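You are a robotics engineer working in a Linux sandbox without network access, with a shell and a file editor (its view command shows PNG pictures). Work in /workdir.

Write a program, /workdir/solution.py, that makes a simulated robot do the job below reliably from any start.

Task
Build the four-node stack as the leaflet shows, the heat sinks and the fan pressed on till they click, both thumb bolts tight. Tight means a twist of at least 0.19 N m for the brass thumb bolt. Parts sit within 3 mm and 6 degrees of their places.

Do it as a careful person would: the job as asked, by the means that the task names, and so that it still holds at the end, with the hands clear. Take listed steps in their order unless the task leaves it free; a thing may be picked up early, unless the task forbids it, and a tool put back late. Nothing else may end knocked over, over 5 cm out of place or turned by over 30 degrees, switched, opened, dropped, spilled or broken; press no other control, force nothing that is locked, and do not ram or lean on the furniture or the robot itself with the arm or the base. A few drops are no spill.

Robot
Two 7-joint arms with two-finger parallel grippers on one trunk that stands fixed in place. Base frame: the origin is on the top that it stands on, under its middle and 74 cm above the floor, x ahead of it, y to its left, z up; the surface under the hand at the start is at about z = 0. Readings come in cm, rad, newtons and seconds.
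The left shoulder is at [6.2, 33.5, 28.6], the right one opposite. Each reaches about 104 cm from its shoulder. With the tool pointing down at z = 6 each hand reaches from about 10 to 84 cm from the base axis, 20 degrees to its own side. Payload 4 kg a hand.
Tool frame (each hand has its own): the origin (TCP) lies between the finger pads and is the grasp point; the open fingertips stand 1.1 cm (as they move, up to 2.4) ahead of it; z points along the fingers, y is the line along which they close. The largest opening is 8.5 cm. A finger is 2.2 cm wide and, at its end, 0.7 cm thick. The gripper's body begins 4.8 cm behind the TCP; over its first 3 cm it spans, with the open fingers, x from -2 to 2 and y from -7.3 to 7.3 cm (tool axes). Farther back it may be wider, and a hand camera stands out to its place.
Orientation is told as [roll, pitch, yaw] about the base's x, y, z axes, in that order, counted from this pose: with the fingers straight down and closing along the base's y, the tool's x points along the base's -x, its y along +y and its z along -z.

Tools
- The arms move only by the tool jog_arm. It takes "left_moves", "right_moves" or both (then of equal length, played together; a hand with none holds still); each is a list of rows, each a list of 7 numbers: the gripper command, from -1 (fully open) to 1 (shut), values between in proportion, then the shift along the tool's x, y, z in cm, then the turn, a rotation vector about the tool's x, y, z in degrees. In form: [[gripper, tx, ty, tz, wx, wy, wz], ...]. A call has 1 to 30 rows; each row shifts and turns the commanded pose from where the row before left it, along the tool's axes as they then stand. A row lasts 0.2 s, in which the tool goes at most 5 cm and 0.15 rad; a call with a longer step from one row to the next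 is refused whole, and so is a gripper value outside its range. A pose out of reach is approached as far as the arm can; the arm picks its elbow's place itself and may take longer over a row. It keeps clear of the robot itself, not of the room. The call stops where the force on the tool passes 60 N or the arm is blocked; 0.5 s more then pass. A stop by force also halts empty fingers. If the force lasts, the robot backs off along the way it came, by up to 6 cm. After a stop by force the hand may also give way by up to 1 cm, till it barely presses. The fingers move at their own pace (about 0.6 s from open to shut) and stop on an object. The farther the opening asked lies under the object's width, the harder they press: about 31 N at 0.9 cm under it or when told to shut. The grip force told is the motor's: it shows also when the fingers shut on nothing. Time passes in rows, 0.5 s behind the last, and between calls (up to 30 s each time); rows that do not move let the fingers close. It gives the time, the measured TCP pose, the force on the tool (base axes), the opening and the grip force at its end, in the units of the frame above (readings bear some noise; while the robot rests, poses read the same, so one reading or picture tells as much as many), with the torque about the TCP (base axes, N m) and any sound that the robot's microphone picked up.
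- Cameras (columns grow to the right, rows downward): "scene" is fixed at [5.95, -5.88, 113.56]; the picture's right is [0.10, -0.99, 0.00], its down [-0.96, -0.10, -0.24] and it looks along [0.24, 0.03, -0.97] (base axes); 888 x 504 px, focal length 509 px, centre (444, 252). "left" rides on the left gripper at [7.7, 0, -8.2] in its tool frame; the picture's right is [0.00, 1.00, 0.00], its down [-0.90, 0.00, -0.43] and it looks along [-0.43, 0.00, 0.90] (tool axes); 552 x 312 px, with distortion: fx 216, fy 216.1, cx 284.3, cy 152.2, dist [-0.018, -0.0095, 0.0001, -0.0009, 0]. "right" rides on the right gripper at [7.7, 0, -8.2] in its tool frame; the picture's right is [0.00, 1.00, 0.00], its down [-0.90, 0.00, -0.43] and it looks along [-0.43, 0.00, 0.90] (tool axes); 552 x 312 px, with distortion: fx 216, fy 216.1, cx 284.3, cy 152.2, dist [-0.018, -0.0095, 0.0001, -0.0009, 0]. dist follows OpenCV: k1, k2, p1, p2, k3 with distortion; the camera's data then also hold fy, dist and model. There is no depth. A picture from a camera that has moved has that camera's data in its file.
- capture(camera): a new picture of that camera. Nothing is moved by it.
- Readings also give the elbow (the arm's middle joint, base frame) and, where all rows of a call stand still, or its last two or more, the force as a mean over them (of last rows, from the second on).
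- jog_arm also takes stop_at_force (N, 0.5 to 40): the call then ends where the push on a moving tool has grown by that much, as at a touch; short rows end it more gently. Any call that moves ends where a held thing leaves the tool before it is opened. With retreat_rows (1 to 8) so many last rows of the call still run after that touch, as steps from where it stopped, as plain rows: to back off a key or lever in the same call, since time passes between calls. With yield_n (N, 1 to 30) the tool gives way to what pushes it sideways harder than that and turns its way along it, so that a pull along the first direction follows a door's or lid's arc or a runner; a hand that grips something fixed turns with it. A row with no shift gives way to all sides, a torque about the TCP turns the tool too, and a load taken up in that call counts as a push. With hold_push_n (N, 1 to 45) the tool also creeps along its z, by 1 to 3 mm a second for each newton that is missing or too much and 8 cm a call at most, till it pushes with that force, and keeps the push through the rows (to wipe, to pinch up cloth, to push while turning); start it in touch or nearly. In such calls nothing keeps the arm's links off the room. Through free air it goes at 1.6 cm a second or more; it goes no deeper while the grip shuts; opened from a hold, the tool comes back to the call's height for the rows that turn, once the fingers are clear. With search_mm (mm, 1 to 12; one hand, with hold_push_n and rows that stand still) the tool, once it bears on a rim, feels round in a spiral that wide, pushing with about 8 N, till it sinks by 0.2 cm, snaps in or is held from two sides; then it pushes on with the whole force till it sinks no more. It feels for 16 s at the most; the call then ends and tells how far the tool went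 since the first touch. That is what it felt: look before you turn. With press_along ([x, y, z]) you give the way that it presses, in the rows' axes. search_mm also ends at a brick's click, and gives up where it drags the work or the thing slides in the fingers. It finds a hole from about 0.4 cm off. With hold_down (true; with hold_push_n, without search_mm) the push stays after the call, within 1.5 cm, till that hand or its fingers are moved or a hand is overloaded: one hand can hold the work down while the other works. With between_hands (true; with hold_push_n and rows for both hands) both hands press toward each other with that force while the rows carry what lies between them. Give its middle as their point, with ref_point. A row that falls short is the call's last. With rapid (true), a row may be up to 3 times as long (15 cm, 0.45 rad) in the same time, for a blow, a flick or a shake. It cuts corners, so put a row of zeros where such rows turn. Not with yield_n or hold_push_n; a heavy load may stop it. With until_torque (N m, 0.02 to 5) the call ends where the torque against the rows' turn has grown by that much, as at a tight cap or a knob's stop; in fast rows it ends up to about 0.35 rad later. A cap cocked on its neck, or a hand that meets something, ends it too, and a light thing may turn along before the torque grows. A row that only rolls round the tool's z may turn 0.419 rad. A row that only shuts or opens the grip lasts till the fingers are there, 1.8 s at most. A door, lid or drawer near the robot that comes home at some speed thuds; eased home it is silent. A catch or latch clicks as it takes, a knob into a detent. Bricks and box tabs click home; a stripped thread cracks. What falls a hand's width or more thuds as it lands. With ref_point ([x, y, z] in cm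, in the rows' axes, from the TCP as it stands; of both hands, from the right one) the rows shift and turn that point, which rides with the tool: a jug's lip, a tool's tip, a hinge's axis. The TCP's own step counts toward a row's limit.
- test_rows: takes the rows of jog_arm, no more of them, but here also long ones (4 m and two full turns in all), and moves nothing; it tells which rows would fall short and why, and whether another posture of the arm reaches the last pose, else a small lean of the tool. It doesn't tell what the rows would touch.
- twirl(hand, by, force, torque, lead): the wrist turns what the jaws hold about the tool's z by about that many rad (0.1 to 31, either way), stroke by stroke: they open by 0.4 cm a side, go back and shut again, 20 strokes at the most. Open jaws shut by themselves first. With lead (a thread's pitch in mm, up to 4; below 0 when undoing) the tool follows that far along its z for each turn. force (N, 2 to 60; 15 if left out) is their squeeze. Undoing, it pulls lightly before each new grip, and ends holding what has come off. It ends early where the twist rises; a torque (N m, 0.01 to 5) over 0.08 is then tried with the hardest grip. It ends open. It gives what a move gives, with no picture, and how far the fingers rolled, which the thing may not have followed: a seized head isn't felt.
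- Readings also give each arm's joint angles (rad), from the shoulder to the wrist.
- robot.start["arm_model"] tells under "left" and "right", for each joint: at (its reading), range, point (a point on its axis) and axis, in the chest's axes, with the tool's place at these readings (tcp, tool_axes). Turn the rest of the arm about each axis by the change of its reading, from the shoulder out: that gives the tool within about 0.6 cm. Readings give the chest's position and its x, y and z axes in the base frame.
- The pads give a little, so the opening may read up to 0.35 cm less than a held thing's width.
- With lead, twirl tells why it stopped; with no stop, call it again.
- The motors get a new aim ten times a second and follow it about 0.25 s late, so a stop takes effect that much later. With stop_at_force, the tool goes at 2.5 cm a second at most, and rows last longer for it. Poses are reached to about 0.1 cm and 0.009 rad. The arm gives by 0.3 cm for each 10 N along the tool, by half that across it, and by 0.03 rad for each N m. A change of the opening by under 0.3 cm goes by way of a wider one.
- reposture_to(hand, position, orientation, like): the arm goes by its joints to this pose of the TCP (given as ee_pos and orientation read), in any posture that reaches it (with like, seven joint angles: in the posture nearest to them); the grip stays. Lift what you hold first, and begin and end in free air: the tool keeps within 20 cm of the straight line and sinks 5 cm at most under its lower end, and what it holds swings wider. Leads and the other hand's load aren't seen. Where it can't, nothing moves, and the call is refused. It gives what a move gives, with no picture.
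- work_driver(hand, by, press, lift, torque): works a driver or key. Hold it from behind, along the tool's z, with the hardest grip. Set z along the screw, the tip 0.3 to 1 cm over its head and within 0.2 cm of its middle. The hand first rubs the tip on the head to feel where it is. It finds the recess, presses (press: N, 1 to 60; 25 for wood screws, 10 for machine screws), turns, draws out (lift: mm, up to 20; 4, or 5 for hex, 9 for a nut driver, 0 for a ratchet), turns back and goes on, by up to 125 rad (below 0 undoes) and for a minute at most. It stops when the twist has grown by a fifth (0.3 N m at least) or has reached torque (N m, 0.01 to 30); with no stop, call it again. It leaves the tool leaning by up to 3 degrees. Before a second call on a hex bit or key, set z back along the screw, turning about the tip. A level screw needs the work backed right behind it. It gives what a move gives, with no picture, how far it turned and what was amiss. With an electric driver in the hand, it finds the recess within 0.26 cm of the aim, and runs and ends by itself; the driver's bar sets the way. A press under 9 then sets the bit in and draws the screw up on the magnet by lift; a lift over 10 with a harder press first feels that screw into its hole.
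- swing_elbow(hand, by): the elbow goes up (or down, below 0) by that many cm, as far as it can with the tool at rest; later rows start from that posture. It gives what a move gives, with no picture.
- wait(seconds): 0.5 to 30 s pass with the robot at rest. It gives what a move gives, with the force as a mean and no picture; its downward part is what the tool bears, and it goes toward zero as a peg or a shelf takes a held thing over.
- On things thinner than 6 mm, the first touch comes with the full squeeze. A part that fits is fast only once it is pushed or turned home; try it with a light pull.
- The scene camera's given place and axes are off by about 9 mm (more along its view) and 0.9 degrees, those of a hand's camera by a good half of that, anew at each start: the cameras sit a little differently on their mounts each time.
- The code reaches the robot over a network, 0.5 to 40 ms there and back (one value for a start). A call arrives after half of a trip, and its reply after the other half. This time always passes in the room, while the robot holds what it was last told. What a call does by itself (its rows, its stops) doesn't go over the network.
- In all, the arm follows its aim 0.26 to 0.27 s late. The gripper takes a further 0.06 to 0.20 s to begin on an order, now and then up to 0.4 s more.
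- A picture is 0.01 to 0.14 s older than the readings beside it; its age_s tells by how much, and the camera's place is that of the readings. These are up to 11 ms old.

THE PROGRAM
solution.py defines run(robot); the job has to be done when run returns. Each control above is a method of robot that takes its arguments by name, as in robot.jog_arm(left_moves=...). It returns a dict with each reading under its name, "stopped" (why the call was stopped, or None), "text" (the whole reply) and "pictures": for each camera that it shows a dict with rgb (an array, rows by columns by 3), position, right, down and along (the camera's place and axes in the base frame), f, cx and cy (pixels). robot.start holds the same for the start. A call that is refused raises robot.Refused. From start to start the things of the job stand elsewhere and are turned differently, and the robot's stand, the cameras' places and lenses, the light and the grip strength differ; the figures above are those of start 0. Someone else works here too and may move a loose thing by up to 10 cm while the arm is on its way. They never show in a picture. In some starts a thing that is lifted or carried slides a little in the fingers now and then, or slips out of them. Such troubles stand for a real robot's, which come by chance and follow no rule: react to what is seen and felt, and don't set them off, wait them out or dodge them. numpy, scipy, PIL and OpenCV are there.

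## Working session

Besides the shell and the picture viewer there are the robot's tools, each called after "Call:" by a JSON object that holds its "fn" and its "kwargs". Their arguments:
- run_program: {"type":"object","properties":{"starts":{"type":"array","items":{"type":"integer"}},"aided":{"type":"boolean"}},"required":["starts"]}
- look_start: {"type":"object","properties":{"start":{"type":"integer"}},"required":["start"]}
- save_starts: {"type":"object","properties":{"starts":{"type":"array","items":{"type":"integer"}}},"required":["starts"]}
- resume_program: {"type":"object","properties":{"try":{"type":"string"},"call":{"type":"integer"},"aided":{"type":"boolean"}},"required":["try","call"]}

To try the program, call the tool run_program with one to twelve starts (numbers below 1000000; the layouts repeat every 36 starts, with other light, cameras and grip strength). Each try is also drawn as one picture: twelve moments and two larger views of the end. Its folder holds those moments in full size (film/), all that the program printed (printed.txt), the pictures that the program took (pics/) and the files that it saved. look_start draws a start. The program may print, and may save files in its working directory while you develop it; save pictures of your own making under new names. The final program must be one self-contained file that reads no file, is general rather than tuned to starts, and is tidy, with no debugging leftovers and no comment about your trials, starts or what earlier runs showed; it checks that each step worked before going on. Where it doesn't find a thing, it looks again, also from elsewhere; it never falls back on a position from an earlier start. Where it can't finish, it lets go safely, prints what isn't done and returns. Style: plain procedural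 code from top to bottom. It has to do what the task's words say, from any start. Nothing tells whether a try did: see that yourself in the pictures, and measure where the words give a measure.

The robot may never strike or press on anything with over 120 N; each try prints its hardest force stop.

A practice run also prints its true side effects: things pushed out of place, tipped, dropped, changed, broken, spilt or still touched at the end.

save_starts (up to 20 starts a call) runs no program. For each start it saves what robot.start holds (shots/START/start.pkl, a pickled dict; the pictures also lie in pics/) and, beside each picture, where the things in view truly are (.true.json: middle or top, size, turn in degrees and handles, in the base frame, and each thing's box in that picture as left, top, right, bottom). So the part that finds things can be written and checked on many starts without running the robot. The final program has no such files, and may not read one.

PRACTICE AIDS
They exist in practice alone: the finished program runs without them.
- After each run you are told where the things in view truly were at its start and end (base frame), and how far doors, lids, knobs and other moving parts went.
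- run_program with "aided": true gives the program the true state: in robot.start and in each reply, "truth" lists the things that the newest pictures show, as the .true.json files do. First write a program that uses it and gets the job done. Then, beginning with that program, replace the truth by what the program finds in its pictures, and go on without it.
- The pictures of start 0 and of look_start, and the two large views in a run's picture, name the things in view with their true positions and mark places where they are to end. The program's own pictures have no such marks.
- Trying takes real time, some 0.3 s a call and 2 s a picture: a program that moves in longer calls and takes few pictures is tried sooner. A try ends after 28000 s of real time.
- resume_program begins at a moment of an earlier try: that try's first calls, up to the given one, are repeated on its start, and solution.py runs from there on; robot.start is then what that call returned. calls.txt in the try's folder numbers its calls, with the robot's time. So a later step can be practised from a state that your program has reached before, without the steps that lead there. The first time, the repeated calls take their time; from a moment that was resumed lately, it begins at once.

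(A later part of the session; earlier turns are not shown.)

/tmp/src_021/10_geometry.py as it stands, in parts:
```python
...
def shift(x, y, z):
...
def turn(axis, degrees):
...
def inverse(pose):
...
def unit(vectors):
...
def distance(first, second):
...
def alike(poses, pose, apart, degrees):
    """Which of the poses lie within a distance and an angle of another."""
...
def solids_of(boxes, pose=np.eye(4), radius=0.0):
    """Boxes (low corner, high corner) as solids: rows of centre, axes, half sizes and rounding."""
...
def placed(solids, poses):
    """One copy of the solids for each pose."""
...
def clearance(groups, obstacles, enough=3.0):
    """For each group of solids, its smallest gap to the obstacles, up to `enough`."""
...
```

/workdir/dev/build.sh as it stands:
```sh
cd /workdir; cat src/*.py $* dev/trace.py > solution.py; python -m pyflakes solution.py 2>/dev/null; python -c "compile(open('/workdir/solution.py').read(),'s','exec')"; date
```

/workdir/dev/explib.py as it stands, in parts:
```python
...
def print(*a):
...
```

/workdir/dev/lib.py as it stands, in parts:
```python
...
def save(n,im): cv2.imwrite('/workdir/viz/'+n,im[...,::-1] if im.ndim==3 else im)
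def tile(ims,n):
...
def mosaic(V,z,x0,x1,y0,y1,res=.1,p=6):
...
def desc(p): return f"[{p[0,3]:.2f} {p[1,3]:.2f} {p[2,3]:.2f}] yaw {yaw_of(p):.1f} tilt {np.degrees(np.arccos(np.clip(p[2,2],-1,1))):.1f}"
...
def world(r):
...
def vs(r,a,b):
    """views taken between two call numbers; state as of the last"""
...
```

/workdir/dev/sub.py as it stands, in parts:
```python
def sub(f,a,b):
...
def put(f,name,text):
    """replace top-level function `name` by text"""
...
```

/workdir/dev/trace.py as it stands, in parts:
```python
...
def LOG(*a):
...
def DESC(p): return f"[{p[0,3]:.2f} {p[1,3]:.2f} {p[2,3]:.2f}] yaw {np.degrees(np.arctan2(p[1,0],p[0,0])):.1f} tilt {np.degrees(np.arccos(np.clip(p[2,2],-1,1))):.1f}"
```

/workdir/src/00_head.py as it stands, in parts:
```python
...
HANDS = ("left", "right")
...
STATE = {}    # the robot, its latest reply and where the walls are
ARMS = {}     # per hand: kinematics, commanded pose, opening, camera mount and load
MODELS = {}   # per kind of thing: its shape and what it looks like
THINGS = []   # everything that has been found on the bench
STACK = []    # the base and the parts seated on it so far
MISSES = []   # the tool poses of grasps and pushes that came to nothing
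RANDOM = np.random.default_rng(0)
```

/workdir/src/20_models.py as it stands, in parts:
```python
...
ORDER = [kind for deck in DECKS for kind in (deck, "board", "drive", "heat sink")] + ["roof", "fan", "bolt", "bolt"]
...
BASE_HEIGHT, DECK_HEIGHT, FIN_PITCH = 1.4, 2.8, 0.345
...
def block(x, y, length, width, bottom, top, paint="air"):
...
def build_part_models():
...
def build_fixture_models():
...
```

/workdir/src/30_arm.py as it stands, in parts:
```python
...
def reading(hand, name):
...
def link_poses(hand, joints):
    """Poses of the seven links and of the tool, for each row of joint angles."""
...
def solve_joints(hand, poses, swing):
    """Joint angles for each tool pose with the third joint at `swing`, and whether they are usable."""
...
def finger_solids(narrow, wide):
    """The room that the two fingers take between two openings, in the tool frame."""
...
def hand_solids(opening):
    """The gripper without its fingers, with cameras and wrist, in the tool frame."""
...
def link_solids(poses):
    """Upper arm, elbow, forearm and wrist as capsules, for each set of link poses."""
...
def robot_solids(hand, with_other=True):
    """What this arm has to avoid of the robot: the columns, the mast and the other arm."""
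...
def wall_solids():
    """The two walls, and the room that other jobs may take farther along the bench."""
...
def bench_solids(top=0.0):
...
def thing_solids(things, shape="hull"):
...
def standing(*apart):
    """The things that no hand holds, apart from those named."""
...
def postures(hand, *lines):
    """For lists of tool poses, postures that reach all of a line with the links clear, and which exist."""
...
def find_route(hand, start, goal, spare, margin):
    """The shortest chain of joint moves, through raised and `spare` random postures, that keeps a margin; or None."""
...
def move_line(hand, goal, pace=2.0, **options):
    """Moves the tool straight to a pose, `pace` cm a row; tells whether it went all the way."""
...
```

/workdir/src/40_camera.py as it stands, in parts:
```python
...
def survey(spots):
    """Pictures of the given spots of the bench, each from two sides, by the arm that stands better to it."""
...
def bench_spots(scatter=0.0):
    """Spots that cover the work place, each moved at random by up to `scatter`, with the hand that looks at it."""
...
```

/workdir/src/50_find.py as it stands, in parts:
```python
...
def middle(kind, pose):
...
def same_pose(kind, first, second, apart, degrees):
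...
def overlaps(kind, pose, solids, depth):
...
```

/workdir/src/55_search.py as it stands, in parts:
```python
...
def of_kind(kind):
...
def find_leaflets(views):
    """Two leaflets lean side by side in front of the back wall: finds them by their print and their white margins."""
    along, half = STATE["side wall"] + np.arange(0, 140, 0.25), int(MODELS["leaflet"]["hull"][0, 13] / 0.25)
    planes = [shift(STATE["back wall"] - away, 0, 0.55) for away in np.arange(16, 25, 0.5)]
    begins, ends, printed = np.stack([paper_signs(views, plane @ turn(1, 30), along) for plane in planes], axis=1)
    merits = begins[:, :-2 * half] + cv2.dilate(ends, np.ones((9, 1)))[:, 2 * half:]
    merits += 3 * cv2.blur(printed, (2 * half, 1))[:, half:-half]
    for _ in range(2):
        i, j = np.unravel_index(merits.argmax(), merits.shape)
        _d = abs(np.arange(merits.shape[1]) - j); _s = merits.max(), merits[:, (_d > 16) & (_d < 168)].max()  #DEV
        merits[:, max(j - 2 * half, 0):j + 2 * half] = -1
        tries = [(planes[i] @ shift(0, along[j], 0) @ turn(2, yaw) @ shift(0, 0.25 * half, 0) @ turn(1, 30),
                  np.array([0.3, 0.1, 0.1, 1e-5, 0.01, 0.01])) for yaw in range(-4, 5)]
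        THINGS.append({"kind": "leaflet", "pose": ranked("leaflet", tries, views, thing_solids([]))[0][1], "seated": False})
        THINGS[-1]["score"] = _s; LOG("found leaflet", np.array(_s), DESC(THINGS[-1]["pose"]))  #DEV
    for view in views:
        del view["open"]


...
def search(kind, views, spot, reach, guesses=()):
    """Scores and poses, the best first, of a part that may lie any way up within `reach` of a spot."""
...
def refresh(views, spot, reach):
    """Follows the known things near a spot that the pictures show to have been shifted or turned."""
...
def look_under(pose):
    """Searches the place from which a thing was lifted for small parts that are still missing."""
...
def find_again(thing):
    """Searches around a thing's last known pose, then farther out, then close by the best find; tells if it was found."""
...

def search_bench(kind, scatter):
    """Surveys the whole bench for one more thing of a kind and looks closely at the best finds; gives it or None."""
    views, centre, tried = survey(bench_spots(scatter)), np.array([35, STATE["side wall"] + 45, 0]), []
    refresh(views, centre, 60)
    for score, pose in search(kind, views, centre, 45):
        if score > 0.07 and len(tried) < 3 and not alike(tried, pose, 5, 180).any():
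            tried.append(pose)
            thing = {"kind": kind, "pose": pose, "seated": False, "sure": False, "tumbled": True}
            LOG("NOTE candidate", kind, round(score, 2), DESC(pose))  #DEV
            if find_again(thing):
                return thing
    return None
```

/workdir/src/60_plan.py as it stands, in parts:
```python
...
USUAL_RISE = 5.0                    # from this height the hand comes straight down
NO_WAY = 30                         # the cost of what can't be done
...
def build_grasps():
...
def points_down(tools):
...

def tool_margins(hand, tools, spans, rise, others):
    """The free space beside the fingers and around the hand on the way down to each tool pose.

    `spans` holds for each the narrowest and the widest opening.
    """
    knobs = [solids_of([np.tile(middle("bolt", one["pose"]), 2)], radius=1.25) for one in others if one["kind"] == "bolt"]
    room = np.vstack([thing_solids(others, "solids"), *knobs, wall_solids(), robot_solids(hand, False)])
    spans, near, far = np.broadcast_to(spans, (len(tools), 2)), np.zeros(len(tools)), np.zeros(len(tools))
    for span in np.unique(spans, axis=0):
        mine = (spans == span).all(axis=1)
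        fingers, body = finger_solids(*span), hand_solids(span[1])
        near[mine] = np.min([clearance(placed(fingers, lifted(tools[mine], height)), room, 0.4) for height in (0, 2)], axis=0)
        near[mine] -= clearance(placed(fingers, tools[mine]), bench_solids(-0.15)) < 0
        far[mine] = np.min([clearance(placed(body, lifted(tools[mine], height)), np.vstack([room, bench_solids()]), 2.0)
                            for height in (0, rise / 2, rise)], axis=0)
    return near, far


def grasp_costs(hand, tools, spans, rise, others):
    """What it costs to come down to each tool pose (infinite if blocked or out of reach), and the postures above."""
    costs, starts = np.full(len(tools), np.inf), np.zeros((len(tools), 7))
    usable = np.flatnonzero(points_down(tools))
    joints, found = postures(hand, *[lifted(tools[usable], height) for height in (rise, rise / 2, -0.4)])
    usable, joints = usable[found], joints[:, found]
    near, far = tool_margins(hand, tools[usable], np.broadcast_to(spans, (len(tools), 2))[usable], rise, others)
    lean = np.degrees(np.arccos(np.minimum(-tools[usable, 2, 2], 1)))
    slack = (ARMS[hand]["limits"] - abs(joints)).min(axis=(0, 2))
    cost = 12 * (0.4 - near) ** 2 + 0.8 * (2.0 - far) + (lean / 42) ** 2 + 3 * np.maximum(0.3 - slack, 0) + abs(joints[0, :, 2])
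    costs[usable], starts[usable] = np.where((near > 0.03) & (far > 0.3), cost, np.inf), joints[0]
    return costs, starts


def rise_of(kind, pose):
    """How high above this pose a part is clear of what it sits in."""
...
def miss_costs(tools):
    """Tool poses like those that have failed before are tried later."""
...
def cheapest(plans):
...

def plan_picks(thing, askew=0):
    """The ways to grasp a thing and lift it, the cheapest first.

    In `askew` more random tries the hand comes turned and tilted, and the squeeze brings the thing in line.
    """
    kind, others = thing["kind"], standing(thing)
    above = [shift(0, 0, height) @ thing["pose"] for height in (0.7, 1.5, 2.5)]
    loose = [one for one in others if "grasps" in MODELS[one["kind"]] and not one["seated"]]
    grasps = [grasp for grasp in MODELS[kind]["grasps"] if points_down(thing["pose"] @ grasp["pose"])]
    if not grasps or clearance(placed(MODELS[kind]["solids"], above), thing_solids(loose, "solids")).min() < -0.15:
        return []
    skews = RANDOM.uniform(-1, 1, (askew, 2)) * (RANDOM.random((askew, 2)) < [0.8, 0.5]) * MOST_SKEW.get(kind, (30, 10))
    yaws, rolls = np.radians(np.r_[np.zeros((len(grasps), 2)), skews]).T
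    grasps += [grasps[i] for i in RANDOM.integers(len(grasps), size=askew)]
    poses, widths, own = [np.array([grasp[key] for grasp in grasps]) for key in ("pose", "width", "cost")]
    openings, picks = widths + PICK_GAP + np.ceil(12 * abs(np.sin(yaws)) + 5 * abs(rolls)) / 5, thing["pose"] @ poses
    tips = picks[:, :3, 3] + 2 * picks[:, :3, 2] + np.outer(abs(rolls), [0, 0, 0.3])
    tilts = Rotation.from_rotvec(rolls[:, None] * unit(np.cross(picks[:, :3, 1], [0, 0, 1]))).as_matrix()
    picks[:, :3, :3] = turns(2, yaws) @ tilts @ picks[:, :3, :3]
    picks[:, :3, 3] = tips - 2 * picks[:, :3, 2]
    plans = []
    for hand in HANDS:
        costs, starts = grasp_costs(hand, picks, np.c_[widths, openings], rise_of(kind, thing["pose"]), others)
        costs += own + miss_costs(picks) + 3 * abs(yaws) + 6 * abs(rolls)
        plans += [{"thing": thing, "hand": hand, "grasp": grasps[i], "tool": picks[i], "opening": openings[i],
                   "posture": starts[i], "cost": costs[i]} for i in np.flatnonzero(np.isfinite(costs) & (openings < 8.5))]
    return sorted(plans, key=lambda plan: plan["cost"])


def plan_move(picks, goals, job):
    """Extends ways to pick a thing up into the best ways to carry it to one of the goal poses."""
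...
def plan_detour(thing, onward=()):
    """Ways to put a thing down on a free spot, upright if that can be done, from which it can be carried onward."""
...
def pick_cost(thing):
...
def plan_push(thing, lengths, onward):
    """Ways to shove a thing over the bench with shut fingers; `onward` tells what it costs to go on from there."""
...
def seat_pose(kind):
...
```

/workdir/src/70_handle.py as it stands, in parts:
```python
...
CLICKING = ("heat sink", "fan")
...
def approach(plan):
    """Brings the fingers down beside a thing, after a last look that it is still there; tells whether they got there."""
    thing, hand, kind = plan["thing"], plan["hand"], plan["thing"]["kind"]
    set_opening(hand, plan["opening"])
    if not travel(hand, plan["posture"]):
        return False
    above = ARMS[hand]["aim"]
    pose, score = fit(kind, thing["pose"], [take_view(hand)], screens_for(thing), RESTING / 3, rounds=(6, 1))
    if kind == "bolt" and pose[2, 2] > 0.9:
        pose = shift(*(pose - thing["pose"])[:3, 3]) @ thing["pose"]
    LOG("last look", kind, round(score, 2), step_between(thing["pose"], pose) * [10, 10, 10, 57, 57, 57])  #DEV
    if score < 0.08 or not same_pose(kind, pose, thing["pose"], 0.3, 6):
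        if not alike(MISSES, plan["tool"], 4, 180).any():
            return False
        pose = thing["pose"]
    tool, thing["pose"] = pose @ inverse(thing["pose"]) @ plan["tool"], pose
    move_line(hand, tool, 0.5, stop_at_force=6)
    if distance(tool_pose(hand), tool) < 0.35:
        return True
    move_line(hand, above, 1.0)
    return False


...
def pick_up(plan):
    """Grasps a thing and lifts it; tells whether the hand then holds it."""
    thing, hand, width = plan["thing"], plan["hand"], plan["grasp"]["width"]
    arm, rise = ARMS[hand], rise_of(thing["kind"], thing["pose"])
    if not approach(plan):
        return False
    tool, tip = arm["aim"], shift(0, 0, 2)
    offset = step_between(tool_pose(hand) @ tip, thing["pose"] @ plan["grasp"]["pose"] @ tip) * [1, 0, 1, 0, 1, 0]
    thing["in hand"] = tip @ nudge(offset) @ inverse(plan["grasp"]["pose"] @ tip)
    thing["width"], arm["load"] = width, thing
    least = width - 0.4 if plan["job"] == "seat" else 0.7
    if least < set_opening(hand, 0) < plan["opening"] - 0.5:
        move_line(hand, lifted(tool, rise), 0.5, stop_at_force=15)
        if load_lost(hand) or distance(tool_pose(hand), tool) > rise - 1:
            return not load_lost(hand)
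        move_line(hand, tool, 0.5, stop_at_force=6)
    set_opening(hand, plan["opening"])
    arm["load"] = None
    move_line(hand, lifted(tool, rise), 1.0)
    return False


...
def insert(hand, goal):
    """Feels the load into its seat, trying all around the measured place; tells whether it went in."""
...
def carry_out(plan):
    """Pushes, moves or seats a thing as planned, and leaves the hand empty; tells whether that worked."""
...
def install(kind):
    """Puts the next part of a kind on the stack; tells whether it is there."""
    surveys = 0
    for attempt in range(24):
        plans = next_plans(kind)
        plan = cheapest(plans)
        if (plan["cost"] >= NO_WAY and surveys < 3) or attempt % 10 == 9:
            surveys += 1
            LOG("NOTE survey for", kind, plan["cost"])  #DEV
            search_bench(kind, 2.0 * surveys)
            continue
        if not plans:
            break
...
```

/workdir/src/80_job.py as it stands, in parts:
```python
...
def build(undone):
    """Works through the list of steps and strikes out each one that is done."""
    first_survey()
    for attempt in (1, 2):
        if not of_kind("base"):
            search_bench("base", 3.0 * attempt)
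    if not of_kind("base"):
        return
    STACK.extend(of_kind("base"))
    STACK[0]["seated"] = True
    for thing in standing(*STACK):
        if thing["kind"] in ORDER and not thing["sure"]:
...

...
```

View /workdir/viz/a.png

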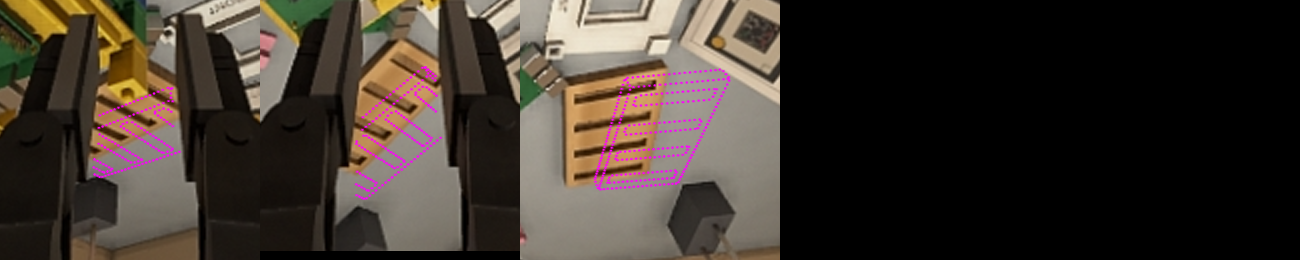

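```bash
cd /workdir; kill -- -$(cat /tmp/bash_jobs.1000/0e6d3e77417c/pid); tail -n +13 /tmp/par_23_43.txt | cut -c1-200; tail -n +3 /tmp/par_23_62.txt | cut -c1-200; cp -r src /tmp/src_bak_2230
python - <<'E'
import sys; sys.path.insert(0,'dev')
from sub import *
put('60_','lifted','''
def lifted(tools, height, slant=0.0):
    """Tool poses raised as steeply as the fingers can slide off what lies between them, or aslant the way they lean."""
    raised = np.array(tools)
    closing, way = raised[..., :3, 1], [0, 0, 1] - slant * unit(raised[..., :3, 2] * [1, 1, 0])
    raised[..., :3, 3] += height * unit(np.cross(closing, np.cross(way, closing)))
    return raised
''')
put('60_','tool_margins','''
def tool_margins(hand, tools, spans, rise, others, slant=0.0):
    """The free space beside the fingers and around the hand on the way down to each tool pose.

    `spans` holds for each the narrowest and the widest opening.
    """
    knobs = [solids_of([np.tile(middle("bolt", one["pose"]), 2)], radius=1.25) for one in others if one["kind"] == "bolt"]
    room = np.vstack([thing_solids(others, "solids"), *knobs, wall_solids(), robot_solids(hand, False)])
    spans, near, far = np.broadcast_to(spans, (len(tools), 2)), np.zeros(len(tools)), np.zeros(len(tools))
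    for span in np.unique(spans, axis=0):
        mine = (spans == span).all(axis=1)
        down, low, halfway, up = [lifted(tools[mine], height, slant) for height in (0, 2, rise / 2, rise)]
        fingers, body = finger_solids(*span), hand_solids(span[1])
        near[mine] = np.min([clearance(placed(fingers, poses), room, 0.4) for poses in (down, low)], axis=0)
        near[mine] -= clearance(placed(fingers, down), bench_solids(-0.15)) < 0
        far[mine] = np.min([clearance(placed(body, poses), np.vstack([room, bench_solids()]), 2.0)
                            for poses in (down, halfway, up)], axis=0)
    return near, far
''')
sub('60_','def grasp_costs(hand, tools, spans, rise, others):','def grasp_costs(hand, tools, spans, rise, others, slant=0.0):')
sub('60_','lifted(tools[usable], height) for height in (rise','lifted(tools[usable], height, slant) for height in (rise')
sub('60_','(len(tools), 2))[usable], rise, others)','(len(tools), 2))[usable], rise, others, slant)')
sub('60_','''def plan_picks(thing, askew=0):''','''def overhangs(thing):
    """The solids of the leaflets and of the stack's plates that stand over a thing."""
    kind, pose = thing["kind"], thing["pose"]
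    higher = of_kind("leaflet") + [one for one in STACK if one["pose"][2, 3] > middle(kind, pose)[2]]
    solids = thing_solids(higher, "solids")
    column = np.vstack(placed(MODELS[kind]["hull"], [shift(0, 0, height) @ pose for height in range(1, 25)]))
    return solids[clearance(solids[:, None], column) < 1]


def snags(thing, tools, slant, solids):
    """For each tool pose, whether the thing would catch on the solids as it is lifted."""
    poses, room = np.tile(thing["pose"], (len(tools), 1, 1)), []
    for height in np.linspace(0, USUAL_RISE, 8):
        poses[:, :3, 3] = thing["pose"][:3, 3] + (lifted(tools, height, slant) - tools)[:, :3, 3]
        room.append(clearance(placed(MODELS[thing["kind"]]["solids"], poses), solids, 0.2))
    return np.min(room, axis=0) < room[0] - 0.12


def plan_picks(thing, askew=0):''')
sub('60_','''    plans = []
    for hand in HANDS:
        costs, starts = grasp_costs(hand, picks, np.c_[widths, openings], rise_of(kind, thing["pose"]), others)
        costs += own + miss_costs(picks) + 3 * abs(yaws) + 6 * abs(rolls)
        plans += [{"thing": thing, "hand": hand, "grasp": grasps[i], "tool": picks[i], "opening": openings[i],
                   "posture": starts[i], "cost": costs[i]} for i in np.flatnonzero(np.isfinite(costs) & (openings < 8.5))]
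''','''    plans, overhead = [], overhangs(thing)
    for hand, slant in product(HANDS, (0, 1, 3) if len(overhead) else (0,)):
        costs, starts = grasp_costs(hand, picks, np.c_[widths, openings], rise_of(kind, thing["pose"]), others, slant)
        costs += own + miss_costs(picks) + 3 * abs(yaws) + 6 * abs(rolls) + 0.5 * slant
        usable = np.flatnonzero(np.isfinite(costs) & (openings < 8.5))
        plans += [{"thing": thing, "hand": hand, "grasp": grasps[i], "tool": picks[i], "opening": openings[i],
                   "slant": slant, "posture": starts[i], "cost": costs[i]}
                  for i in usable[~snags(thing, picks[usable], slant, overhead)]]
''')
put('60_','next_plans','''
def plan_parts(things, kind):
    """Ways to bring parts of a kind nearer to their seat (straight there, by a free spot or by a push) and others aside."""
    seats = [seat_pose(kind)[None] if thing["kind"] == kind else () for thing in things]
    plans = [plan for thing, seat in zip(things, seats) for plan in plan_move(plan_picks(thing), seat, "seat")]
    if cheapest(plans)["cost"] > 4.5:
        plans += [plan for thing, seat in zip(things, seats) for plan in plan_detour(thing, seat)]
    if cheapest(plans)["cost"] > 11:
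        plans += [plan for thing in things if rise_of(thing["kind"], thing["pose"]) == USUAL_RISE and pick_cost(thing) > 9
                  for plan in plan_push(thing, (3, 6, 9, 12), pick_cost)]
    return plans


def next_plans(kind):
    """Ways to get on: with what lies astray on the stack, else with a part of a kind, else with what is in its way."""
    loose = [thing for thing in THINGS if thing["kind"] in ORDER and not thing["seated"]]
    column = solids_of(block(0, 0, 12.6, 11, BASE_HEIGHT, 30), STACK[0]["pose"])
    strays = [thing for thing in loose if overlaps(thing["kind"], thing["pose"], column, 0)]
    wanted = [thing for thing in loose if thing["kind"] == kind]
    plans = plan_parts(strays, kind)
    if cheapest(plans)["cost"] >= NO_WAY:
        plans += plan_parts(wanted, kind)
    if cheapest(plans)["cost"] >= NO_WAY:
        covers = [thing for thing in loose if thing["kind"] == "board" and thing["pose"][2, 3] > 0.3 and not wanted]
        neighbours = [thing for thing in loose if thing["kind"] not in (kind, "bolt")
                      and any(distance(thing["pose"], one["pose"]) < 10 for one in wanted)]
        plans += [plan for thing in covers + neighbours for plan in plan_detour(thing)]
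    return plans
''')
sub('70_','''    tool, tip = arm["aim"], shift(0, 0, 2)
''','''    tool, tip = arm["aim"], shift(0, 0, 2)
    above = lifted(tool, rise, plan["slant"])
''')
sub('70_','move_line(hand, lifted(tool, rise), 0.5, stop_at_force=15)','move_line(hand, above, 0.5, stop_at_force=15)')
sub('70_','    move_line(hand, lifted(tool, rise), 1.0)\n    return False','    move_line(hand, above, 1.0)\n    return False')
put('70_','install','''
def attempt(plan):
    """Carries out a plan and, unless the thing is then seated, finds it again; tells whether it is seated."""
    thing, kind = plan["thing"], plan["thing"]["kind"]
    LOG("PLAN", kind, plan["job"] if thing["sure"] else "look", plan["hand"], round(plan["cost"], 1), DESC(plan["thing"]["pose"]), "to " + DESC(plan["goal"]) if plan["job"] != "seat" else "", "SLANT" * bool(plan.get("slant")), "tool", DESC(inverse(plan["thing"]["pose"]) @ plan["tool"]), round(plan["opening"], 1), plan.get("stroke", ""))  #DEV
    if not thing["sure"]:
        find_again(thing)
        return False
    if not carry_out(plan):
        LOG("MISS")  #DEV
        MISSES.append(plan["tool"])
        thing["sure"] = False
    elif plan["job"] == "seat":
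        thing["pose"] = seat_pose(kind)
        return True
    if not find_again(thing):
        search_bench(kind)
    return False


def install(kind):
    """Puts the next part of a kind on the stack; tells whether it is there."""
    surveys = 0
    for number in range(1, 25):
        plan, pressed, uncovered = cheapest(next_plans(kind)), False, None
        if (plan["cost"] >= NO_WAY and surveys < 3) or number % 10 == 0:
            surveys += 1
            LOG("NOTE survey for", kind, plan["cost"])  #DEV
            search_bench(kind)
        elif "thing" in plan:
            thing, place = plan["thing"], plan["thing"]["pose"]
            pressed = attempt(plan)
            if thing["kind"] == "board" and place[2, 3] > 0.3 and distance(place, thing["pose"]) > 5:
                uncovered = place
        else:
            return False
        sitting = [thing for thing in of_kind(kind) if same_pose(kind, thing["pose"], seat_pose(kind), 0.25, 4)
                   and (pressed or kind not in CLICKING)]
        for thing in sitting[:1]:
            thing.update(seated=True, pose=seat_pose(kind))
            STACK.append(thing)
        if uncovered is not None:
            look_under(uncovered)
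        if sitting:
            return True
    return False
''')
put('55_','search_bench','''
def search_bench(kind):
    """Surveys the whole bench anew and, if a thing of a kind is missing, looks closely at the best finds."""
    views, centre, tried = survey(bench_spots(5.0)), np.array([35, STATE["side wall"] + 45, 0]), []
    refresh(views, centre, 60)
    if len(of_kind(kind)) >= max(ORDER.count(kind), 1):
        return
    for score, pose in search(kind, views, centre, 45):
        if score > 0.07 and len(tried) < 3 and not alike(tried, pose, 5, 180).any():
            tried.append(pose)
            LOG("NOTE candidate", kind, round(score, 2), DESC(pose))  #DEV
            if find_again({"kind": kind, "pose": pose, "seated": False, "sure": False, "tumbled": True}):
                return
''')
sub('80_','''    for attempt in (1, 2):
        if not of_kind("base"):
            search_bench("base", 3.0 * attempt)
''','''    for _ in range(2):
        if not of_kind("base"):
            search_bench("base")
''')
E
sh dev/build.sh
```

```text
23_43 1471 board [red deck 3.8>0.1] 0.07 BAD(d1.8 t99) [roof 2.4>0.2] [mat 99.0>99.0 by 5.6] [rack 99.0>99.0 by 4.9] 0.43
23_43 1553 board [mat 99.0>99.0 by 5.6] 0.37
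23_43 33 episodes
23_62 672 drive 0.09 BAD(d12.0 t0) 0.06 BAD(d16.2 t50) 0.13 BAD(d2.1 t65) FAIL []
23_62 7 episodes
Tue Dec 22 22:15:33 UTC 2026
```

```bash
cd /workdir; python - <<'E'
import sys; sys.path.insert(0,'dev')
from sub import *
put('70_','attempt','''
def attempt(plan):
    """Carries out a plan and, unless the thing is then seated, finds out where it has got to."""
    thing, kind, place = plan["thing"], plan["thing"]["kind"], plan["thing"]["pose"]
    thing["sure"] = carry_out(plan)
    if not thing["sure"]:
        LOG("MISS")  #DEV
        MISSES.append(plan["tool"])
    if thing["sure"] and plan["job"] == "seat":
        thing.update(seated=True, pose=seat_pose(kind))
    elif not find_again(thing):
        search_bench(kind)
    if kind == "board" and place[2, 3] > 0.3 and distance(place, thing["pose"]) > 5:
        look_under(place)
''')
put('70_','install','''
def install(kind):
    """Puts the next part of a kind on the stack; tells whether it is there."""
    surveys = 0
    for number in range(1, 25):
        plan = cheapest(next_plans(kind))
        if "thing" in plan: LOG("PLAN", kind, plan["job"] if plan["thing"]["sure"] else "look", plan["thing"]["kind"] * (plan["thing"]["kind"] != kind), plan["hand"], round(plan["cost"], 1), DESC(plan["thing"]["pose"]), "to " + DESC(plan["goal"]) if plan["job"] != "seat" else "", "SLANT" * bool(plan.get("slant")), "tool", DESC(inverse(plan["thing"]["pose"]) @ plan["tool"]), round(plan["opening"], 1), plan.get("stroke", ""))  #DEV
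        if (plan["cost"] >= NO_WAY and surveys < 3) or number % 10 == 0:
            surveys += 1
            LOG("NOTE survey for", kind, plan["cost"])  #DEV
            search_bench(kind)
        elif "thing" not in plan:
            break
        elif plan["thing"]["sure"]:
            attempt(plan)
        else:
            find_again(plan["thing"])
        for thing in of_kind(kind):
            if same_pose(kind, thing["pose"], seat_pose(kind), 0.25, 4) and (thing["seated"] or kind not in CLICKING):
                thing.update(seated=True, pose=seat_pose(kind))
                STACK.append(thing)
                return True
    return False
''')
sub('55_','''    if len(of_kind(kind)) >= max(ORDER.count(kind), 1):
        return
''','')
sub('55_','Surveys the whole bench anew and, if a thing of a kind is missing, looks closely at the best finds.','Surveys the whole bench anew for one more thing of a kind, and looks closely at the best finds.')
E
sh dev/build.sh
cat > /tmp/a.py <<'E'
exec(open('/workdir/dev/lib.py').read())
build_part_models();build_fixture_models();build_grasps()
def show(kind):
    t=time.time();p=cheapest(next_plans(kind));print(kind,round(time.time()-t,1),'s',round(p['cost'],1),p.get('job'),p.get('hand'),p.get('slant'),p.get('thing',{}).get('kind'),desc(p['tool']) if 'tool' in p else '', desc(p['goal']) if 'goal' in p else '')
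    if 'tool' in p:
        h=p['hand'];STATE['reply'][h+'_opening']=p['opening']
        print(' route',[find_route(h,reading(h,'joint angles'),p['posture'],a,b) is not None for a,b in ((0,1.8),(12,1.8),(12,.9))])
    return p
V=vs('23_62',560,600);print([ (t['kind'],desc(t['pose'])) for t in THINGS if not t['seated']], len(STACK))
THINGS[:]=[t for t in THINGS if t['kind']!='drive' or t['seated']]
THINGS.append({'kind':'drive','pose':shift(65.75,-23.5,.3)@turn(2,80),'seated':False,'sure':True,'tumbled':True})
print(len(overhangs(THINGS[-1])));show('drive')
THINGS[-1]['pose']=shift(65.75,-23.5,2.5)@turn(2,80)@turn(0,180);show('drive')
V=vs('23_43',1200,1222);print([ (t['kind'],desc(t['pose'])) for t in THINGS if t['kind'] in('board','base')], len(STACK))
show('board')
E
python /tmp/a.py
```

```text
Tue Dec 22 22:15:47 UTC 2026
[('leaflet', '[54.83 -5.99 0.59] yaw 0.1 tilt 29.9'), ('leaflet', '[54.58 36.04 0.54] yaw 0.0 tilt 30.1'), ('roof', '[44.17 -4.51 -0.00] yaw -179.6 tilt 0.0'), ('mat', '[30.21 -28.44 -0.00] yaw -0.0 tilt 0.0'), ('rack', '[45.33 -19.78 0.00] yaw 6.0 tilt 0.0'), ('clutter', '[24.38 39.12 0.00] yaw 0.0 tilt 0.0'), ('clutter', '[30.38 36.12 0.00] yaw 0.0 tilt 0.0'), ('clutter', '[30.38 39.12 0.00] yaw 0.0 tilt 0.0'), ('clutter', '[30.38 42.12 0.00] yaw 0.0 tilt 0.0'), ('clutter', '[33.38 36.12 0.00] yaw 0.0 tilt 0.0'), ('clutter', '[33.38 39.12 0.00] yaw 0.0 tilt 0.0'), ('clutter', '[33.38 42.12 0.00] yaw 0.0 tilt 0.0'), ('clutter', '[36.38 36.12 0.00] yaw 0.0 tilt 0.0'), ('clutter', '[36.38 39.12 0.00] yaw 0.0 tilt 0.0'), ('clutter', '[36.38 42.12 0.00] yaw 0.0 tilt 0.0'), ('clutter', '[39.38 36.12 0.00] yaw 0.0 tilt 0.0'), ('clutter', '[39.38 39.12 0.00] yaw 0.0 tilt 0.0'), ('clutter', '[39.38 42.12 0.00] yaw 0.0 tilt 0.0'), ('clutter', '[42.38 36.12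 0.00] yaw 0.0 tilt 0.0'), ('clutter', '[42.38 39.12 0.00] yaw 0.0 tilt 0.0'), ('clutter', '[42.38 42.12 0.00] yaw 0.0 tilt 0.0'), ('bolt', '[53.05 -35.93 0.51] yaw 0.0 tilt 1.0'), ('bolt', '[55.94 -40.25 0.50] yaw 0.0 tilt 0.1'), ('holder', '[54.55 -38.08 -0.00] yaw -56.3 tilt 0.0'), ('heat sink', '[52.17 -46.19 -0.00] yaw 1.2 tilt 0.0')] 15
1
drive 8.0 s 30 None None None None  
drive 8.2 s 30 None None None None  
[('base', '[23.17 -3.70 -0.00] yaw -11.3 tilt 0.0'), ('board', '[22.84 -5.37 2.20] yaw -11.3 tilt 0.0'), ('board', '[22.84 -5.37 5.00] yaw -11.3 tilt 0.0'), ('board', '[22.84 -5.37 7.80] yaw -11.3 tilt 0.0'), ('board', '[31.98 -6.36 1.09] yaw 32.9 tilt 12.6')] 14
board 0.4 s 2.7 seat left 3 board [35.09 -4.49 2.93] yaw -146.3 tilt 157.6 [22.84 -5.37 10.60] yaw -11.3 tilt 0.0
 route [True, True, True]
```

```bash
cd /workdir; cat > /tmp/a.py <<'E'
exec(open('/workdir/dev/lib.py').read())
build_part_models();build_fixture_models();build_grasps()
V=vs('23_62',560,600);print(STATE['side wall'],STATE['back wall'],ARMS['right']['points'][0])
THINGS[:]=[t for t in THINGS if t['kind']!='drive' or t['seated']]
THINGS.append({'kind':'drive','pose':shift(65.75,-23.5,.3)@turn(2,80),'seated':False,'sure':True,'tumbled':True});t=THINGS[-1]
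G=[g for g in MODELS['drive']['grasps'] if points_down(t['pose']@g['pose'])]
P=t['pose']@np.array([g['pose'] for g in G]);W=np.array([g['width'] for g in G])
for sl in (0,1,3):
    j,f=postures('right',*[lifted(P,h,sl) for h in (5,2.5,-.4)]);n,fa=tool_margins('right',P,np.c_[W,W+.8],5,standing(t),sl)
    ik=solve_joints('right',P,0)[1]
    ok=(n>.03)&(fa>.3);print(sl,len(P),'ik',ik.sum(),'post',f.sum(),'clear',ok.sum(),'both',(ok&ik).sum(),(ok&f).sum())
for i in np.flatnonzero(ok)[:14]:
    q,u=solve_joints('right',P[i],0);print(P[i][:3,2],P[i][:3,0],q,u,clearance(link_solids(link_poses('right',q)),wall_solids()),clearance(link_solids(link_poses('right',q)),thing_solids(of_kind('leaflet'))))
E
python /tmp/a.py
```

```text
-49.25 74.5 [  6.01 -33.    15.73]
0 484 ik 380 post 266 clear 0 both 0 0
1 484 ik 380 post 250 clear 0 both 0 0
3 484 ik 380 post 234 clear 0 both 0 0
```

```bash
cd /workdir; cat >> /tmp/a.py <<'E'
for i in range(len(P)):
    if P[i][1,2]>.3 and abs(P[i][2,1])<.1 and W[i]<1.2 and P[i][1,3]<-25.5 and P[i][2,3]>3.7:
        H=hand_solids(1.9)
        print(P[i][:3,3],P[i][:3,2],P[i][:3,0],[clearance(placed(H,[lifted(P[i],h) for h in(0,5)]),o) for o in (wall_solids(),thing_solids(of_kind('leaflet')),thing_solids(standing(t,*of_kind('leaflet')),'solids'))])
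E
python /tmp/a.py | sed 's/array//g' | head -16
```

```text
-49.25 74.5 [  6.01 -33.    15.73]
0 484 ik 380 post 266 clear 0 both 0 0
1 484 ik 380 post 250 clear 0 both 0 0
3 484 ik 380 post 234 clear 0 both 0 0
[ 65.32 -25.92   4.06] [ 0.06  0.34 -0.94] [-0.16 -0.93 -0.34] [([2.83, 2.83]), ([-1.67, -2.14]), ([2.44, 3.  ])]
[ 65.32 -25.92   4.06] [ 0.06  0.34 -0.94] [0.16 0.93 0.34] [([2.83, 2.83]), ([-3.52, -2.29]), ([3., 3.])]
[ 65.28 -26.16   4.04] [ 0.09  0.52 -0.85] [-0.15 -0.84 -0.53] [([3., 3.]), ([-0.85, -1.25]), ([1.24, 1.71])]
[ 65.28 -26.16   4.04] [ 0.09  0.52 -0.85] [0.15 0.84 0.53] [([3., 3.]), ([-1.83, -1.71]), ([3., 3.])]
[ 65.24 -26.4    3.9 ] [ 0.12  0.7  -0.71] [-0.12 -0.7  -0.71] [([-2.63, -2.63]), ([ 0.68, -0.66]), ([1.42, 1.15])]
[ 65.24 -26.4    3.9 ] [ 0.12  0.7  -0.71] [0.12 0.7  0.71] [([-2.63, -2.63]), ([-1.94, -1.01]), ([2.51, 3.  ])]
[ 65.32 -25.92   4.41] [ 0.06  0.34 -0.94] [-0.16 -0.93 -0.34] [([2.83, 2.83]), ([-1.71, -1.97]), ([2.56, 3.  ])]
[ 65.32 -25.92   4.41] [ 0.06  0.34 -0.94] [0.16 0.93 0.34] [([2.83, 2.83]), ([-3.49, -2.11]), ([3., 3.])]
[ 65.28 -26.16   4.39] [ 0.09  0.52 -0.85] [-0.15 -0.84 -0.53] [([3., 3.]), ([-0.97, -1.22]), ([1.24, 1.86])]
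[ 65.28 -26.16   4.39] [ 0.09  0.52 -0.85] [0.15 0.84 0.53] [([3., 3.]), ([-2.01, -1.53]), ([3., 3.])]
[ 65.24 -26.4    4.25] [ 0.12  0.7  -0.71] [-0.12 -0.7  -0.71] [([-2.63, -2.63]), ([ 0.58, -0.76]), ([1.36, 1.15])]
[ 65.24 -26.4    4.25] [ 0.12  0.7  -0.71] [0.12 0.7  0.71] [([-2.63, -2.63]), ([-2.09, -0.84]), ([2.57, 3.  ])]
```

```bash
cd /workdir; cat dev/all.sh dev/stock.py dev/plan.py; sh dev/all.sh dev/stock.py > /tmp/stock.txt 2>&1; grep -E "BAD|MISSING|Error|Trace" /tmp/stock.txt | cut -c1-260
```

```text
# usage: all.sh script  -> runs it on all surveyed layouts, two at a time
export OMP_NUM_THREADS=1 OPENBLAS_NUM_THREADS=1
cat /workdir/dev/surveys.txt | xargs -n 1 -P 2 sh -c "python $* \$0 > /tmp/out_\$0.txt 2>&1"
for r in $(cat /workdir/dev/surveys.txt); do cat /tmp/out_$r.txt; done
exec(open('/workdir/dev/lib.py').read())
build_part_models();build_fixture_models()
for r in sys.argv[1:]:
    V=survey_of(r);L=[]
    LOG=lambda *a:L.append(a)
    t=time.time();take_stock(V);print(r,round(time.time()-t),STATE['side wall'],STATE['back wall'],*[(t['pose'][:2,3]-[STATE['back wall'],STATE['side wall']]).round().astype(int) for t in THINGS if t['kind'] in('leaflet','fan')],end='')
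    o={}
    for l in L:
        if l[0]=='found': o.setdefault(l[1][:3],[]).append(f'{l[2]*100:.0f}')
        if l[0]=='  spare' and '(' not in o[l[1][:3]][-1]: o[l[1][:3]].append(f'({l[2]*100:.0f})')
    print('  ',' '.join(k+':'+','.join(v) for k,v in o.items()));[print('  ',c) for c in check(int(r.split('_')[1]))]
    pickle.dump((ARMS,STATE,THINGS),open(f'/workdir/dev/world_{r.split("_")[1]}.pkl','wb'))
exec(open('/workdir/dev/lib.py').read())
build_part_models();build_fixture_models();t=time.time();build_grasps()
for r in sys.argv[1:]:
    world(r)
    for t in THINGS: t['seated']=False
    STACK[:]=of_kind('base');STACK[0]['seated']=True;out=[];t0=time.time()
    c=stroke_cost(STACK[0]);out.append(f'S{c:.1f}')
    if c>14:
        p=cheapest(plan_push(STACK[0],(1.5,3,4.5),stroke_cost));out.append(f"ROOM {p['cost']:.1f} {p.get('stroke')}")
        if 'goal' in p: STACK[0]['pose']=p['goal'];out.append(f'S{stroke_cost(STACK[0]):.1f}')
    for kind in ORDER:
        sup,off=seat_of(kind);seat=sup['pose']@off;C=[t for t in THINGS if t['kind']==kind and not t['seated']]
        if not C: th={'kind':kind};THINGS.append(th);out.append(kind[:2]+'?')
        for i in range(6*bool(C)):
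            p=cheapest(next_plans(kind))
            if p['cost']>=30: th=C[0];out.append(f"FAIL {kind} {desc(th['pose'])} {p['cost']:.0f}");break
            th=p['thing'];th['pose']=p['goal']
            if p['job']=='push': out.append(f"PUSH {kind[:2]}{p['hand'][0].upper()}{p['cost']:.0f} {p['stroke'][:2].round()} tilt {np.degrees(np.arcsin(p['tool'][2,:2])).round()}")
            elif p['cost']>8.5 or abs(p['tool'][2,1])>.1 and kind!='board': out.append(f"{'*'*(p['job']!='seat')}{th['kind'][:2]}{p['hand'][0].upper()}{p['cost']:.0f}g{p['opening']-p['grasp']['width']:.1f}r{np.degrees(np.arcsin(p['tool'][2,1])):.0f}")
            if p['job']=='seat': break
        th['pose']=seat;th['seated']=True;STACK.append(th)
    print(r,round(time.time()-t0),*out)
Still running in the background as job /tmp/bash_jobs.1000/c55a1ff2f55c (pid 10699).
```

```bash
cd /workdir; grep -B1 -E "BAD|MISSING|Error|Trace" /tmp/stock.txt | cut -c1-230; wc -l /tmp/stock.txt; sh dev/all.sh dev/plan.py > /tmp/plan.txt 2>&1; grep -E "FAIL|Error|Trace|PUSH|ROOM|\?" /tmp/plan.txt | cut -c1-200
```

```text
9_2 36 -89.5 69.5 [-21  44] [-20 105] [-20  76]   blu:37,(8) gre:37,(8) yel:26,(8) red:39 roo:22 fan:39,(9) bas:46,(28) mat:18 rac:36 boa:29,26,23,23 bol:38,37 hol:56 hea:38,34,31 dri:29,28,26,20
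   BAD heat sink [41.0, -79.0, 0.7] yaw -146.0 tilt 0: d 15.75 dyaw 1.8 dtilt 0.0 sc 0.38
--
10_8 35 -44.5 74.5 [-21  45] [-20 106] [-12  74]   blu:41,(9) gre:41 yel:31,(9) red:43 roo:23 fan:45 bas:42,(29) mat:53 rac:39 boa:34,32,31,25 bol:40,37 hol:62 hea:43,37,33 dri:31,29,24,21,(13)
   BAD heat sink [16.2, -23.2, 0.7] yaw -173.0 tilt 0: d 34.27 dyaw 29.5 dtilt 0.0 sc 0.37
--
19_15 42 -84.5 74.75 [-20  44] [-20 106] [-21  73]   blu:41,(9) gre:38 yel:46,(9) red:45 roo:12 fan:55 bas:49,(27) mat:38 rac:55 boa:32,26,25,21 bol:31,26 hol:47 hea:42,38,38,9 dri:33,29,25,14
   BAD roof [44.7, -39.5, 0.6] yaw -92.0 tilt 0: d 1.12 dyaw 89.8 dtilt 0.0 sc 0.12
--
19_25 35 -59.5 74.75 [-20  43] [-20 106] [-20  74]   blu:41,(9) gre:41 yel:36,(9) red:43 roo:33 fan:54,(9) bas:50,(29) mat:41 rac:44 boa:29,29,25,24 bol:35,33 hol:51 hea:40,36,8 dri:26,26,17,15
   BAD heat sink [15.6, -39.9, 0.7] yaw -75.0 tilt 0: d 23.38 dyaw 23.2 dtilt 0.0 sc 0.40
--
20_35 39 -64.5 74.75 [-21  41] [-20 106] [-13  71]   blu:43 gre:39,(9) yel:43 red:42 roo:28 fan:53,(9) bas:49,(32) mat:33 rac:44 boa:26,26,26,25 bol:37,33 hol:51 hea:44,37,31 dri:28,23,18,17
   BAD heat sink [19.5, -38.8, 0.7] yaw 109.0 tilt 0: d 27.90 dyaw 52.1 dtilt 0.0 sc 0.37
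41 /tmp/stock.txt
9_2 6 S5.2 *drR6g1.2r-10 he?
10_5 24 S4.0 PUSH heR8 [7. 1.] tilt [-21. -31.]
10_6 21 S4.0 *drR6g1.6r-10 PUSH heR11 [3. 1.] tilt [-9. 35.]
10_8 19 S4.0 PUSH heL10 [-10.   4.] tilt [-17.  37.] he?
10_10 37 S32.0 ROOM 10.0 [4.12 0.   0.  ] S4.7
10_12 7 S4.6 he?
9_19 16 S5.5 *heR7g1.0r-7 PUSH heR9 [-7.  0.] tilt [-22.  32.]
19_15 5 S4.4 *drR9g2.6r27 he?
19_21 16 S6.8 PUSH heR17 [-4.  0.] tilt [-20. -36.] FAIL heat sink [36.22 -62.56 0.00] yaw 150.5 tilt 0.0 30
19_23 45 S4.0 *drR6g1.0r11 *drR6g1.2r12 PUSH heL8 [-10.   2.] tilt [-7. 36.]
19_25 5 S4.0 he? he?
20_29 5 S4.0 he?
20_31 59 S4.0 PUSH heR15 [3. 1.] tilt [-12.  34.] PUSH heR15 [-3.  0.] tilt [ -9. -12.] PUSH heL15 [ 4. -1.] tilt [-6. 39.] PUSH heR14 [-4.  0.] tilt [-17. -12.] PUSH heL15 [ 4. -1.] tilt [-14.  37.] 
20_34 38 S32.0 ROOM 16.3 [5.63 0.99 0.  ] S7.2 *heR6g1.0r-8
20_35 11 S4.0 *heR11g2.2r0 *boR9g2.2r-10 he?
```

```bash
cd /workdir; grep -E "^(20_31|19_21)" /tmp/plan.txt; cat > /tmp/a.py <<'E'
exec(open('/workdir/dev/lib.py').read())
build_part_models();build_fixture_models();build_grasps()
ims=[]
for r in ('19_21','20_31'):
    V=world(r);s=STATE['side wall'];print(r,s,ARMS['right']['points'][0]);[print('  ',t['kind'],desc(t['pose'])) for t in THINGS if t['kind'] in('heat sink','mat','rack','holder','base')]
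    ims.append(mosaic(V,.6,0,72,s-2,s+72,.12))
save('a.png',np.hstack([i[:600,:616] for i in ims]))
E
python /tmp/a.py
```

```text
19_21 16 S6.8 PUSH heR17 [-4.  0.] tilt [-20. -36.] FAIL heat sink [36.22 -62.56 0.00] yaw 150.5 tilt 0.0 30
20_31 59 S4.0 PUSH heR15 [3. 1.] tilt [-12.  34.] PUSH heR15 [-3.  0.] tilt [ -9. -12.] PUSH heL15 [ 4. -1.] tilt [-6. 39.] PUSH heR14 [-4.  0.] tilt [-17. -12.] PUSH heL15 [ 4. -1.] tilt [-14.  37.] PUSH heR10 [4. 0.] tilt [-18. -17.]
19_21 -64.25 [  5.99 -32.99  15.75]
   base [24.55 -18.49 -0.00] yaw -94.4 tilt 0.0
   mat [26.75 -39.74 -0.00] yaw 177.4 tilt 0.0
   rack [41.73 -35.17 0.00] yaw 179.0 tilt 0.0
   holder [40.60 -50.66 0.00] yaw -78.4 tilt 0.0
   heat sink [26.30 -58.03 0.00] yaw 140.2 tilt 0.0
   heat sink [51.95 -55.66 0.00] yaw 149.6 tilt 0.0
   heat sink [39.22 -62.56 0.00] yaw 150.5 tilt 0.0
   heat sink [54.85 -49.66 -0.00] yaw 43.8 tilt 0.0
20_31 -44.25 [  6.01 -33.01  15.74]
   base [27.19 -0.79 -0.00] yaw -88.0 tilt 0.0
   mat [30.19 -23.41 -0.00] yaw -179.9 tilt 0.0
   rack [46.21 -16.43 -0.00] yaw -0.0 tilt 0.0
   holder [53.72 -31.99 -0.00] yaw 88.3 tilt 0.0
   heat sink [54.62 -40.54 -0.00] yaw 80.3 tilt 0.0
   heat sink [47.90 -29.97 0.00] yaw 125.7 tilt 0.0
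   heat sink [13.96 -32.88 -0.00] yaw 6.7 tilt 0.0
   heat sink [59.25 -29.07 0.00] yaw 132.5 tilt 0.0
```

View /workdir/viz/a.png

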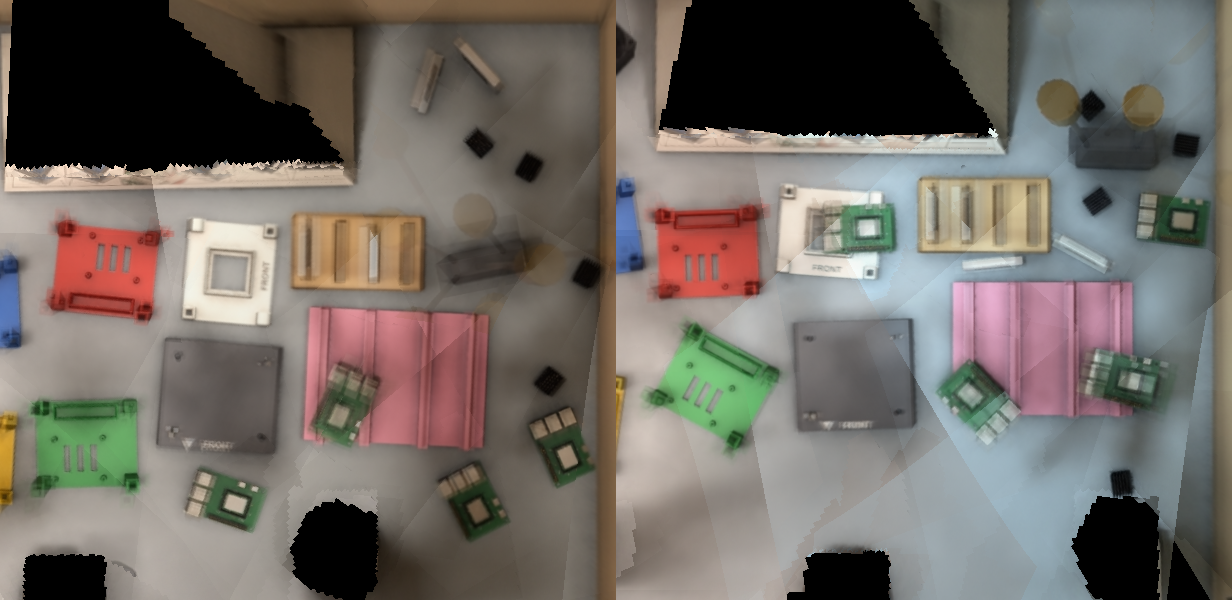

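```bash
cd /workdir; cat > dev/lane.py <<'E'
exec(open('/workdir/dev/lib.py').read())
build_part_models();build_fixture_models();build_grasps()
r=sys.argv[1];at=eval(sys.argv[2])
for seed in range(int(sys.argv[3])):
    world(r);RANDOM=np.random.default_rng(seed)
    for t in THINGS: t['seated']=False
    STACK[:]=of_kind('base');STACK[0]['seated']=True
    hard=min(of_kind('heat sink'),key=lambda t:np.linalg.norm(t['pose'][:2,3]-at))
    for kind in ORDER[:15]:
        C=[t for t in of_kind(kind) if not t['seated'] and t is not hard]
        th=C[0] if C else {'kind':kind}
        if not C: THINGS.append(th)
        th.update(pose=seat_pose(kind),seated=True);STACK.append(th)
    THINGS[:]=[t for t in THINGS if t['kind']!='heat sink' or t['seated'] or t is hard]
    out=[];t0=time.time()
    for i in range(9):
        p=cheapest(next_plans('heat sink'))
        if p['cost']>=30: out.append('NONE');continue
        out.append(f"{p['job']}{p['hand'][0].upper()}{p['cost']:.0f}"+(f"{(p['goal']-p['thing']['pose'])[:2,3].round()}" if p['job']=='push' else ''))
        p['thing']['pose']=p['goal']
        if p['job']=='push':
            p['thing']['shoved']=unit(p['stroke']);q=p['goal']@turn(2,RANDOM.normal(0,15))
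            while overlaps('heat sink',q,wall_solids(),0): q=shift(0,.05,0)@q
            p['thing']['pose']=q
        if p['job']=='seat': break
    print(r,seed,round(time.time()-t0),*out,flush=True)
E
export OMP_NUM_THREADS=1 OPENBLAS_NUM_THREADS=1; python dev/lane.py 19_21 39,-62 5 > /tmp/l1.txt & python dev/lane.py 20_31 54,-40 5; wait; cat /tmp/l1.txt
```

```text
20_31 0 71 pushL15[3. 0.] pushR16[-3.  0.] pushL15[3. 0.] pushR15[-3.  0.] pushL15[3. 1.] pushR15[-3.  1.] NONE NONE NONE
20_31 1 17 pushR15[3. 0.] pushR12[3. 2.] detourR5 seatR1
20_31 2 58 pushL15[3. 1.] pushR15[-3.  0.] NONE pushL15[ 3. -1.] pushR14[-3.  1.] NONE pushL15[ 3. -1.] pushR10[3. 0.] seatR3
20_31 3 88 pushL15[3. 0.] pushR15[-3.  1.] pushL16[ 3. -1.] pushR14[-3.  1.] pushL15[ 3. -1.] pushR14[-3.  1.] pushL15[3. 1.] pushR13[-3.  0.] NONE
20_31 4 18 pushL15[ 3. -1.] pushR9[3. 0.] seatR3
19_21 0 6 pushR16[-3.  1.] detourR10 seatL1
19_21 1 17 pushR16[3. 1.] pushR10[6. 1.] detourR5 seatL1
19_21 2 18 pushR16[3. 1.] pushR10[6. 1.] detourR6 seatL1
19_21 3 6 pushR17[-3.  0.] detourR10 seatL1
19_21 4 6 pushR15[-3.  1.] detourR9 seatL1
```

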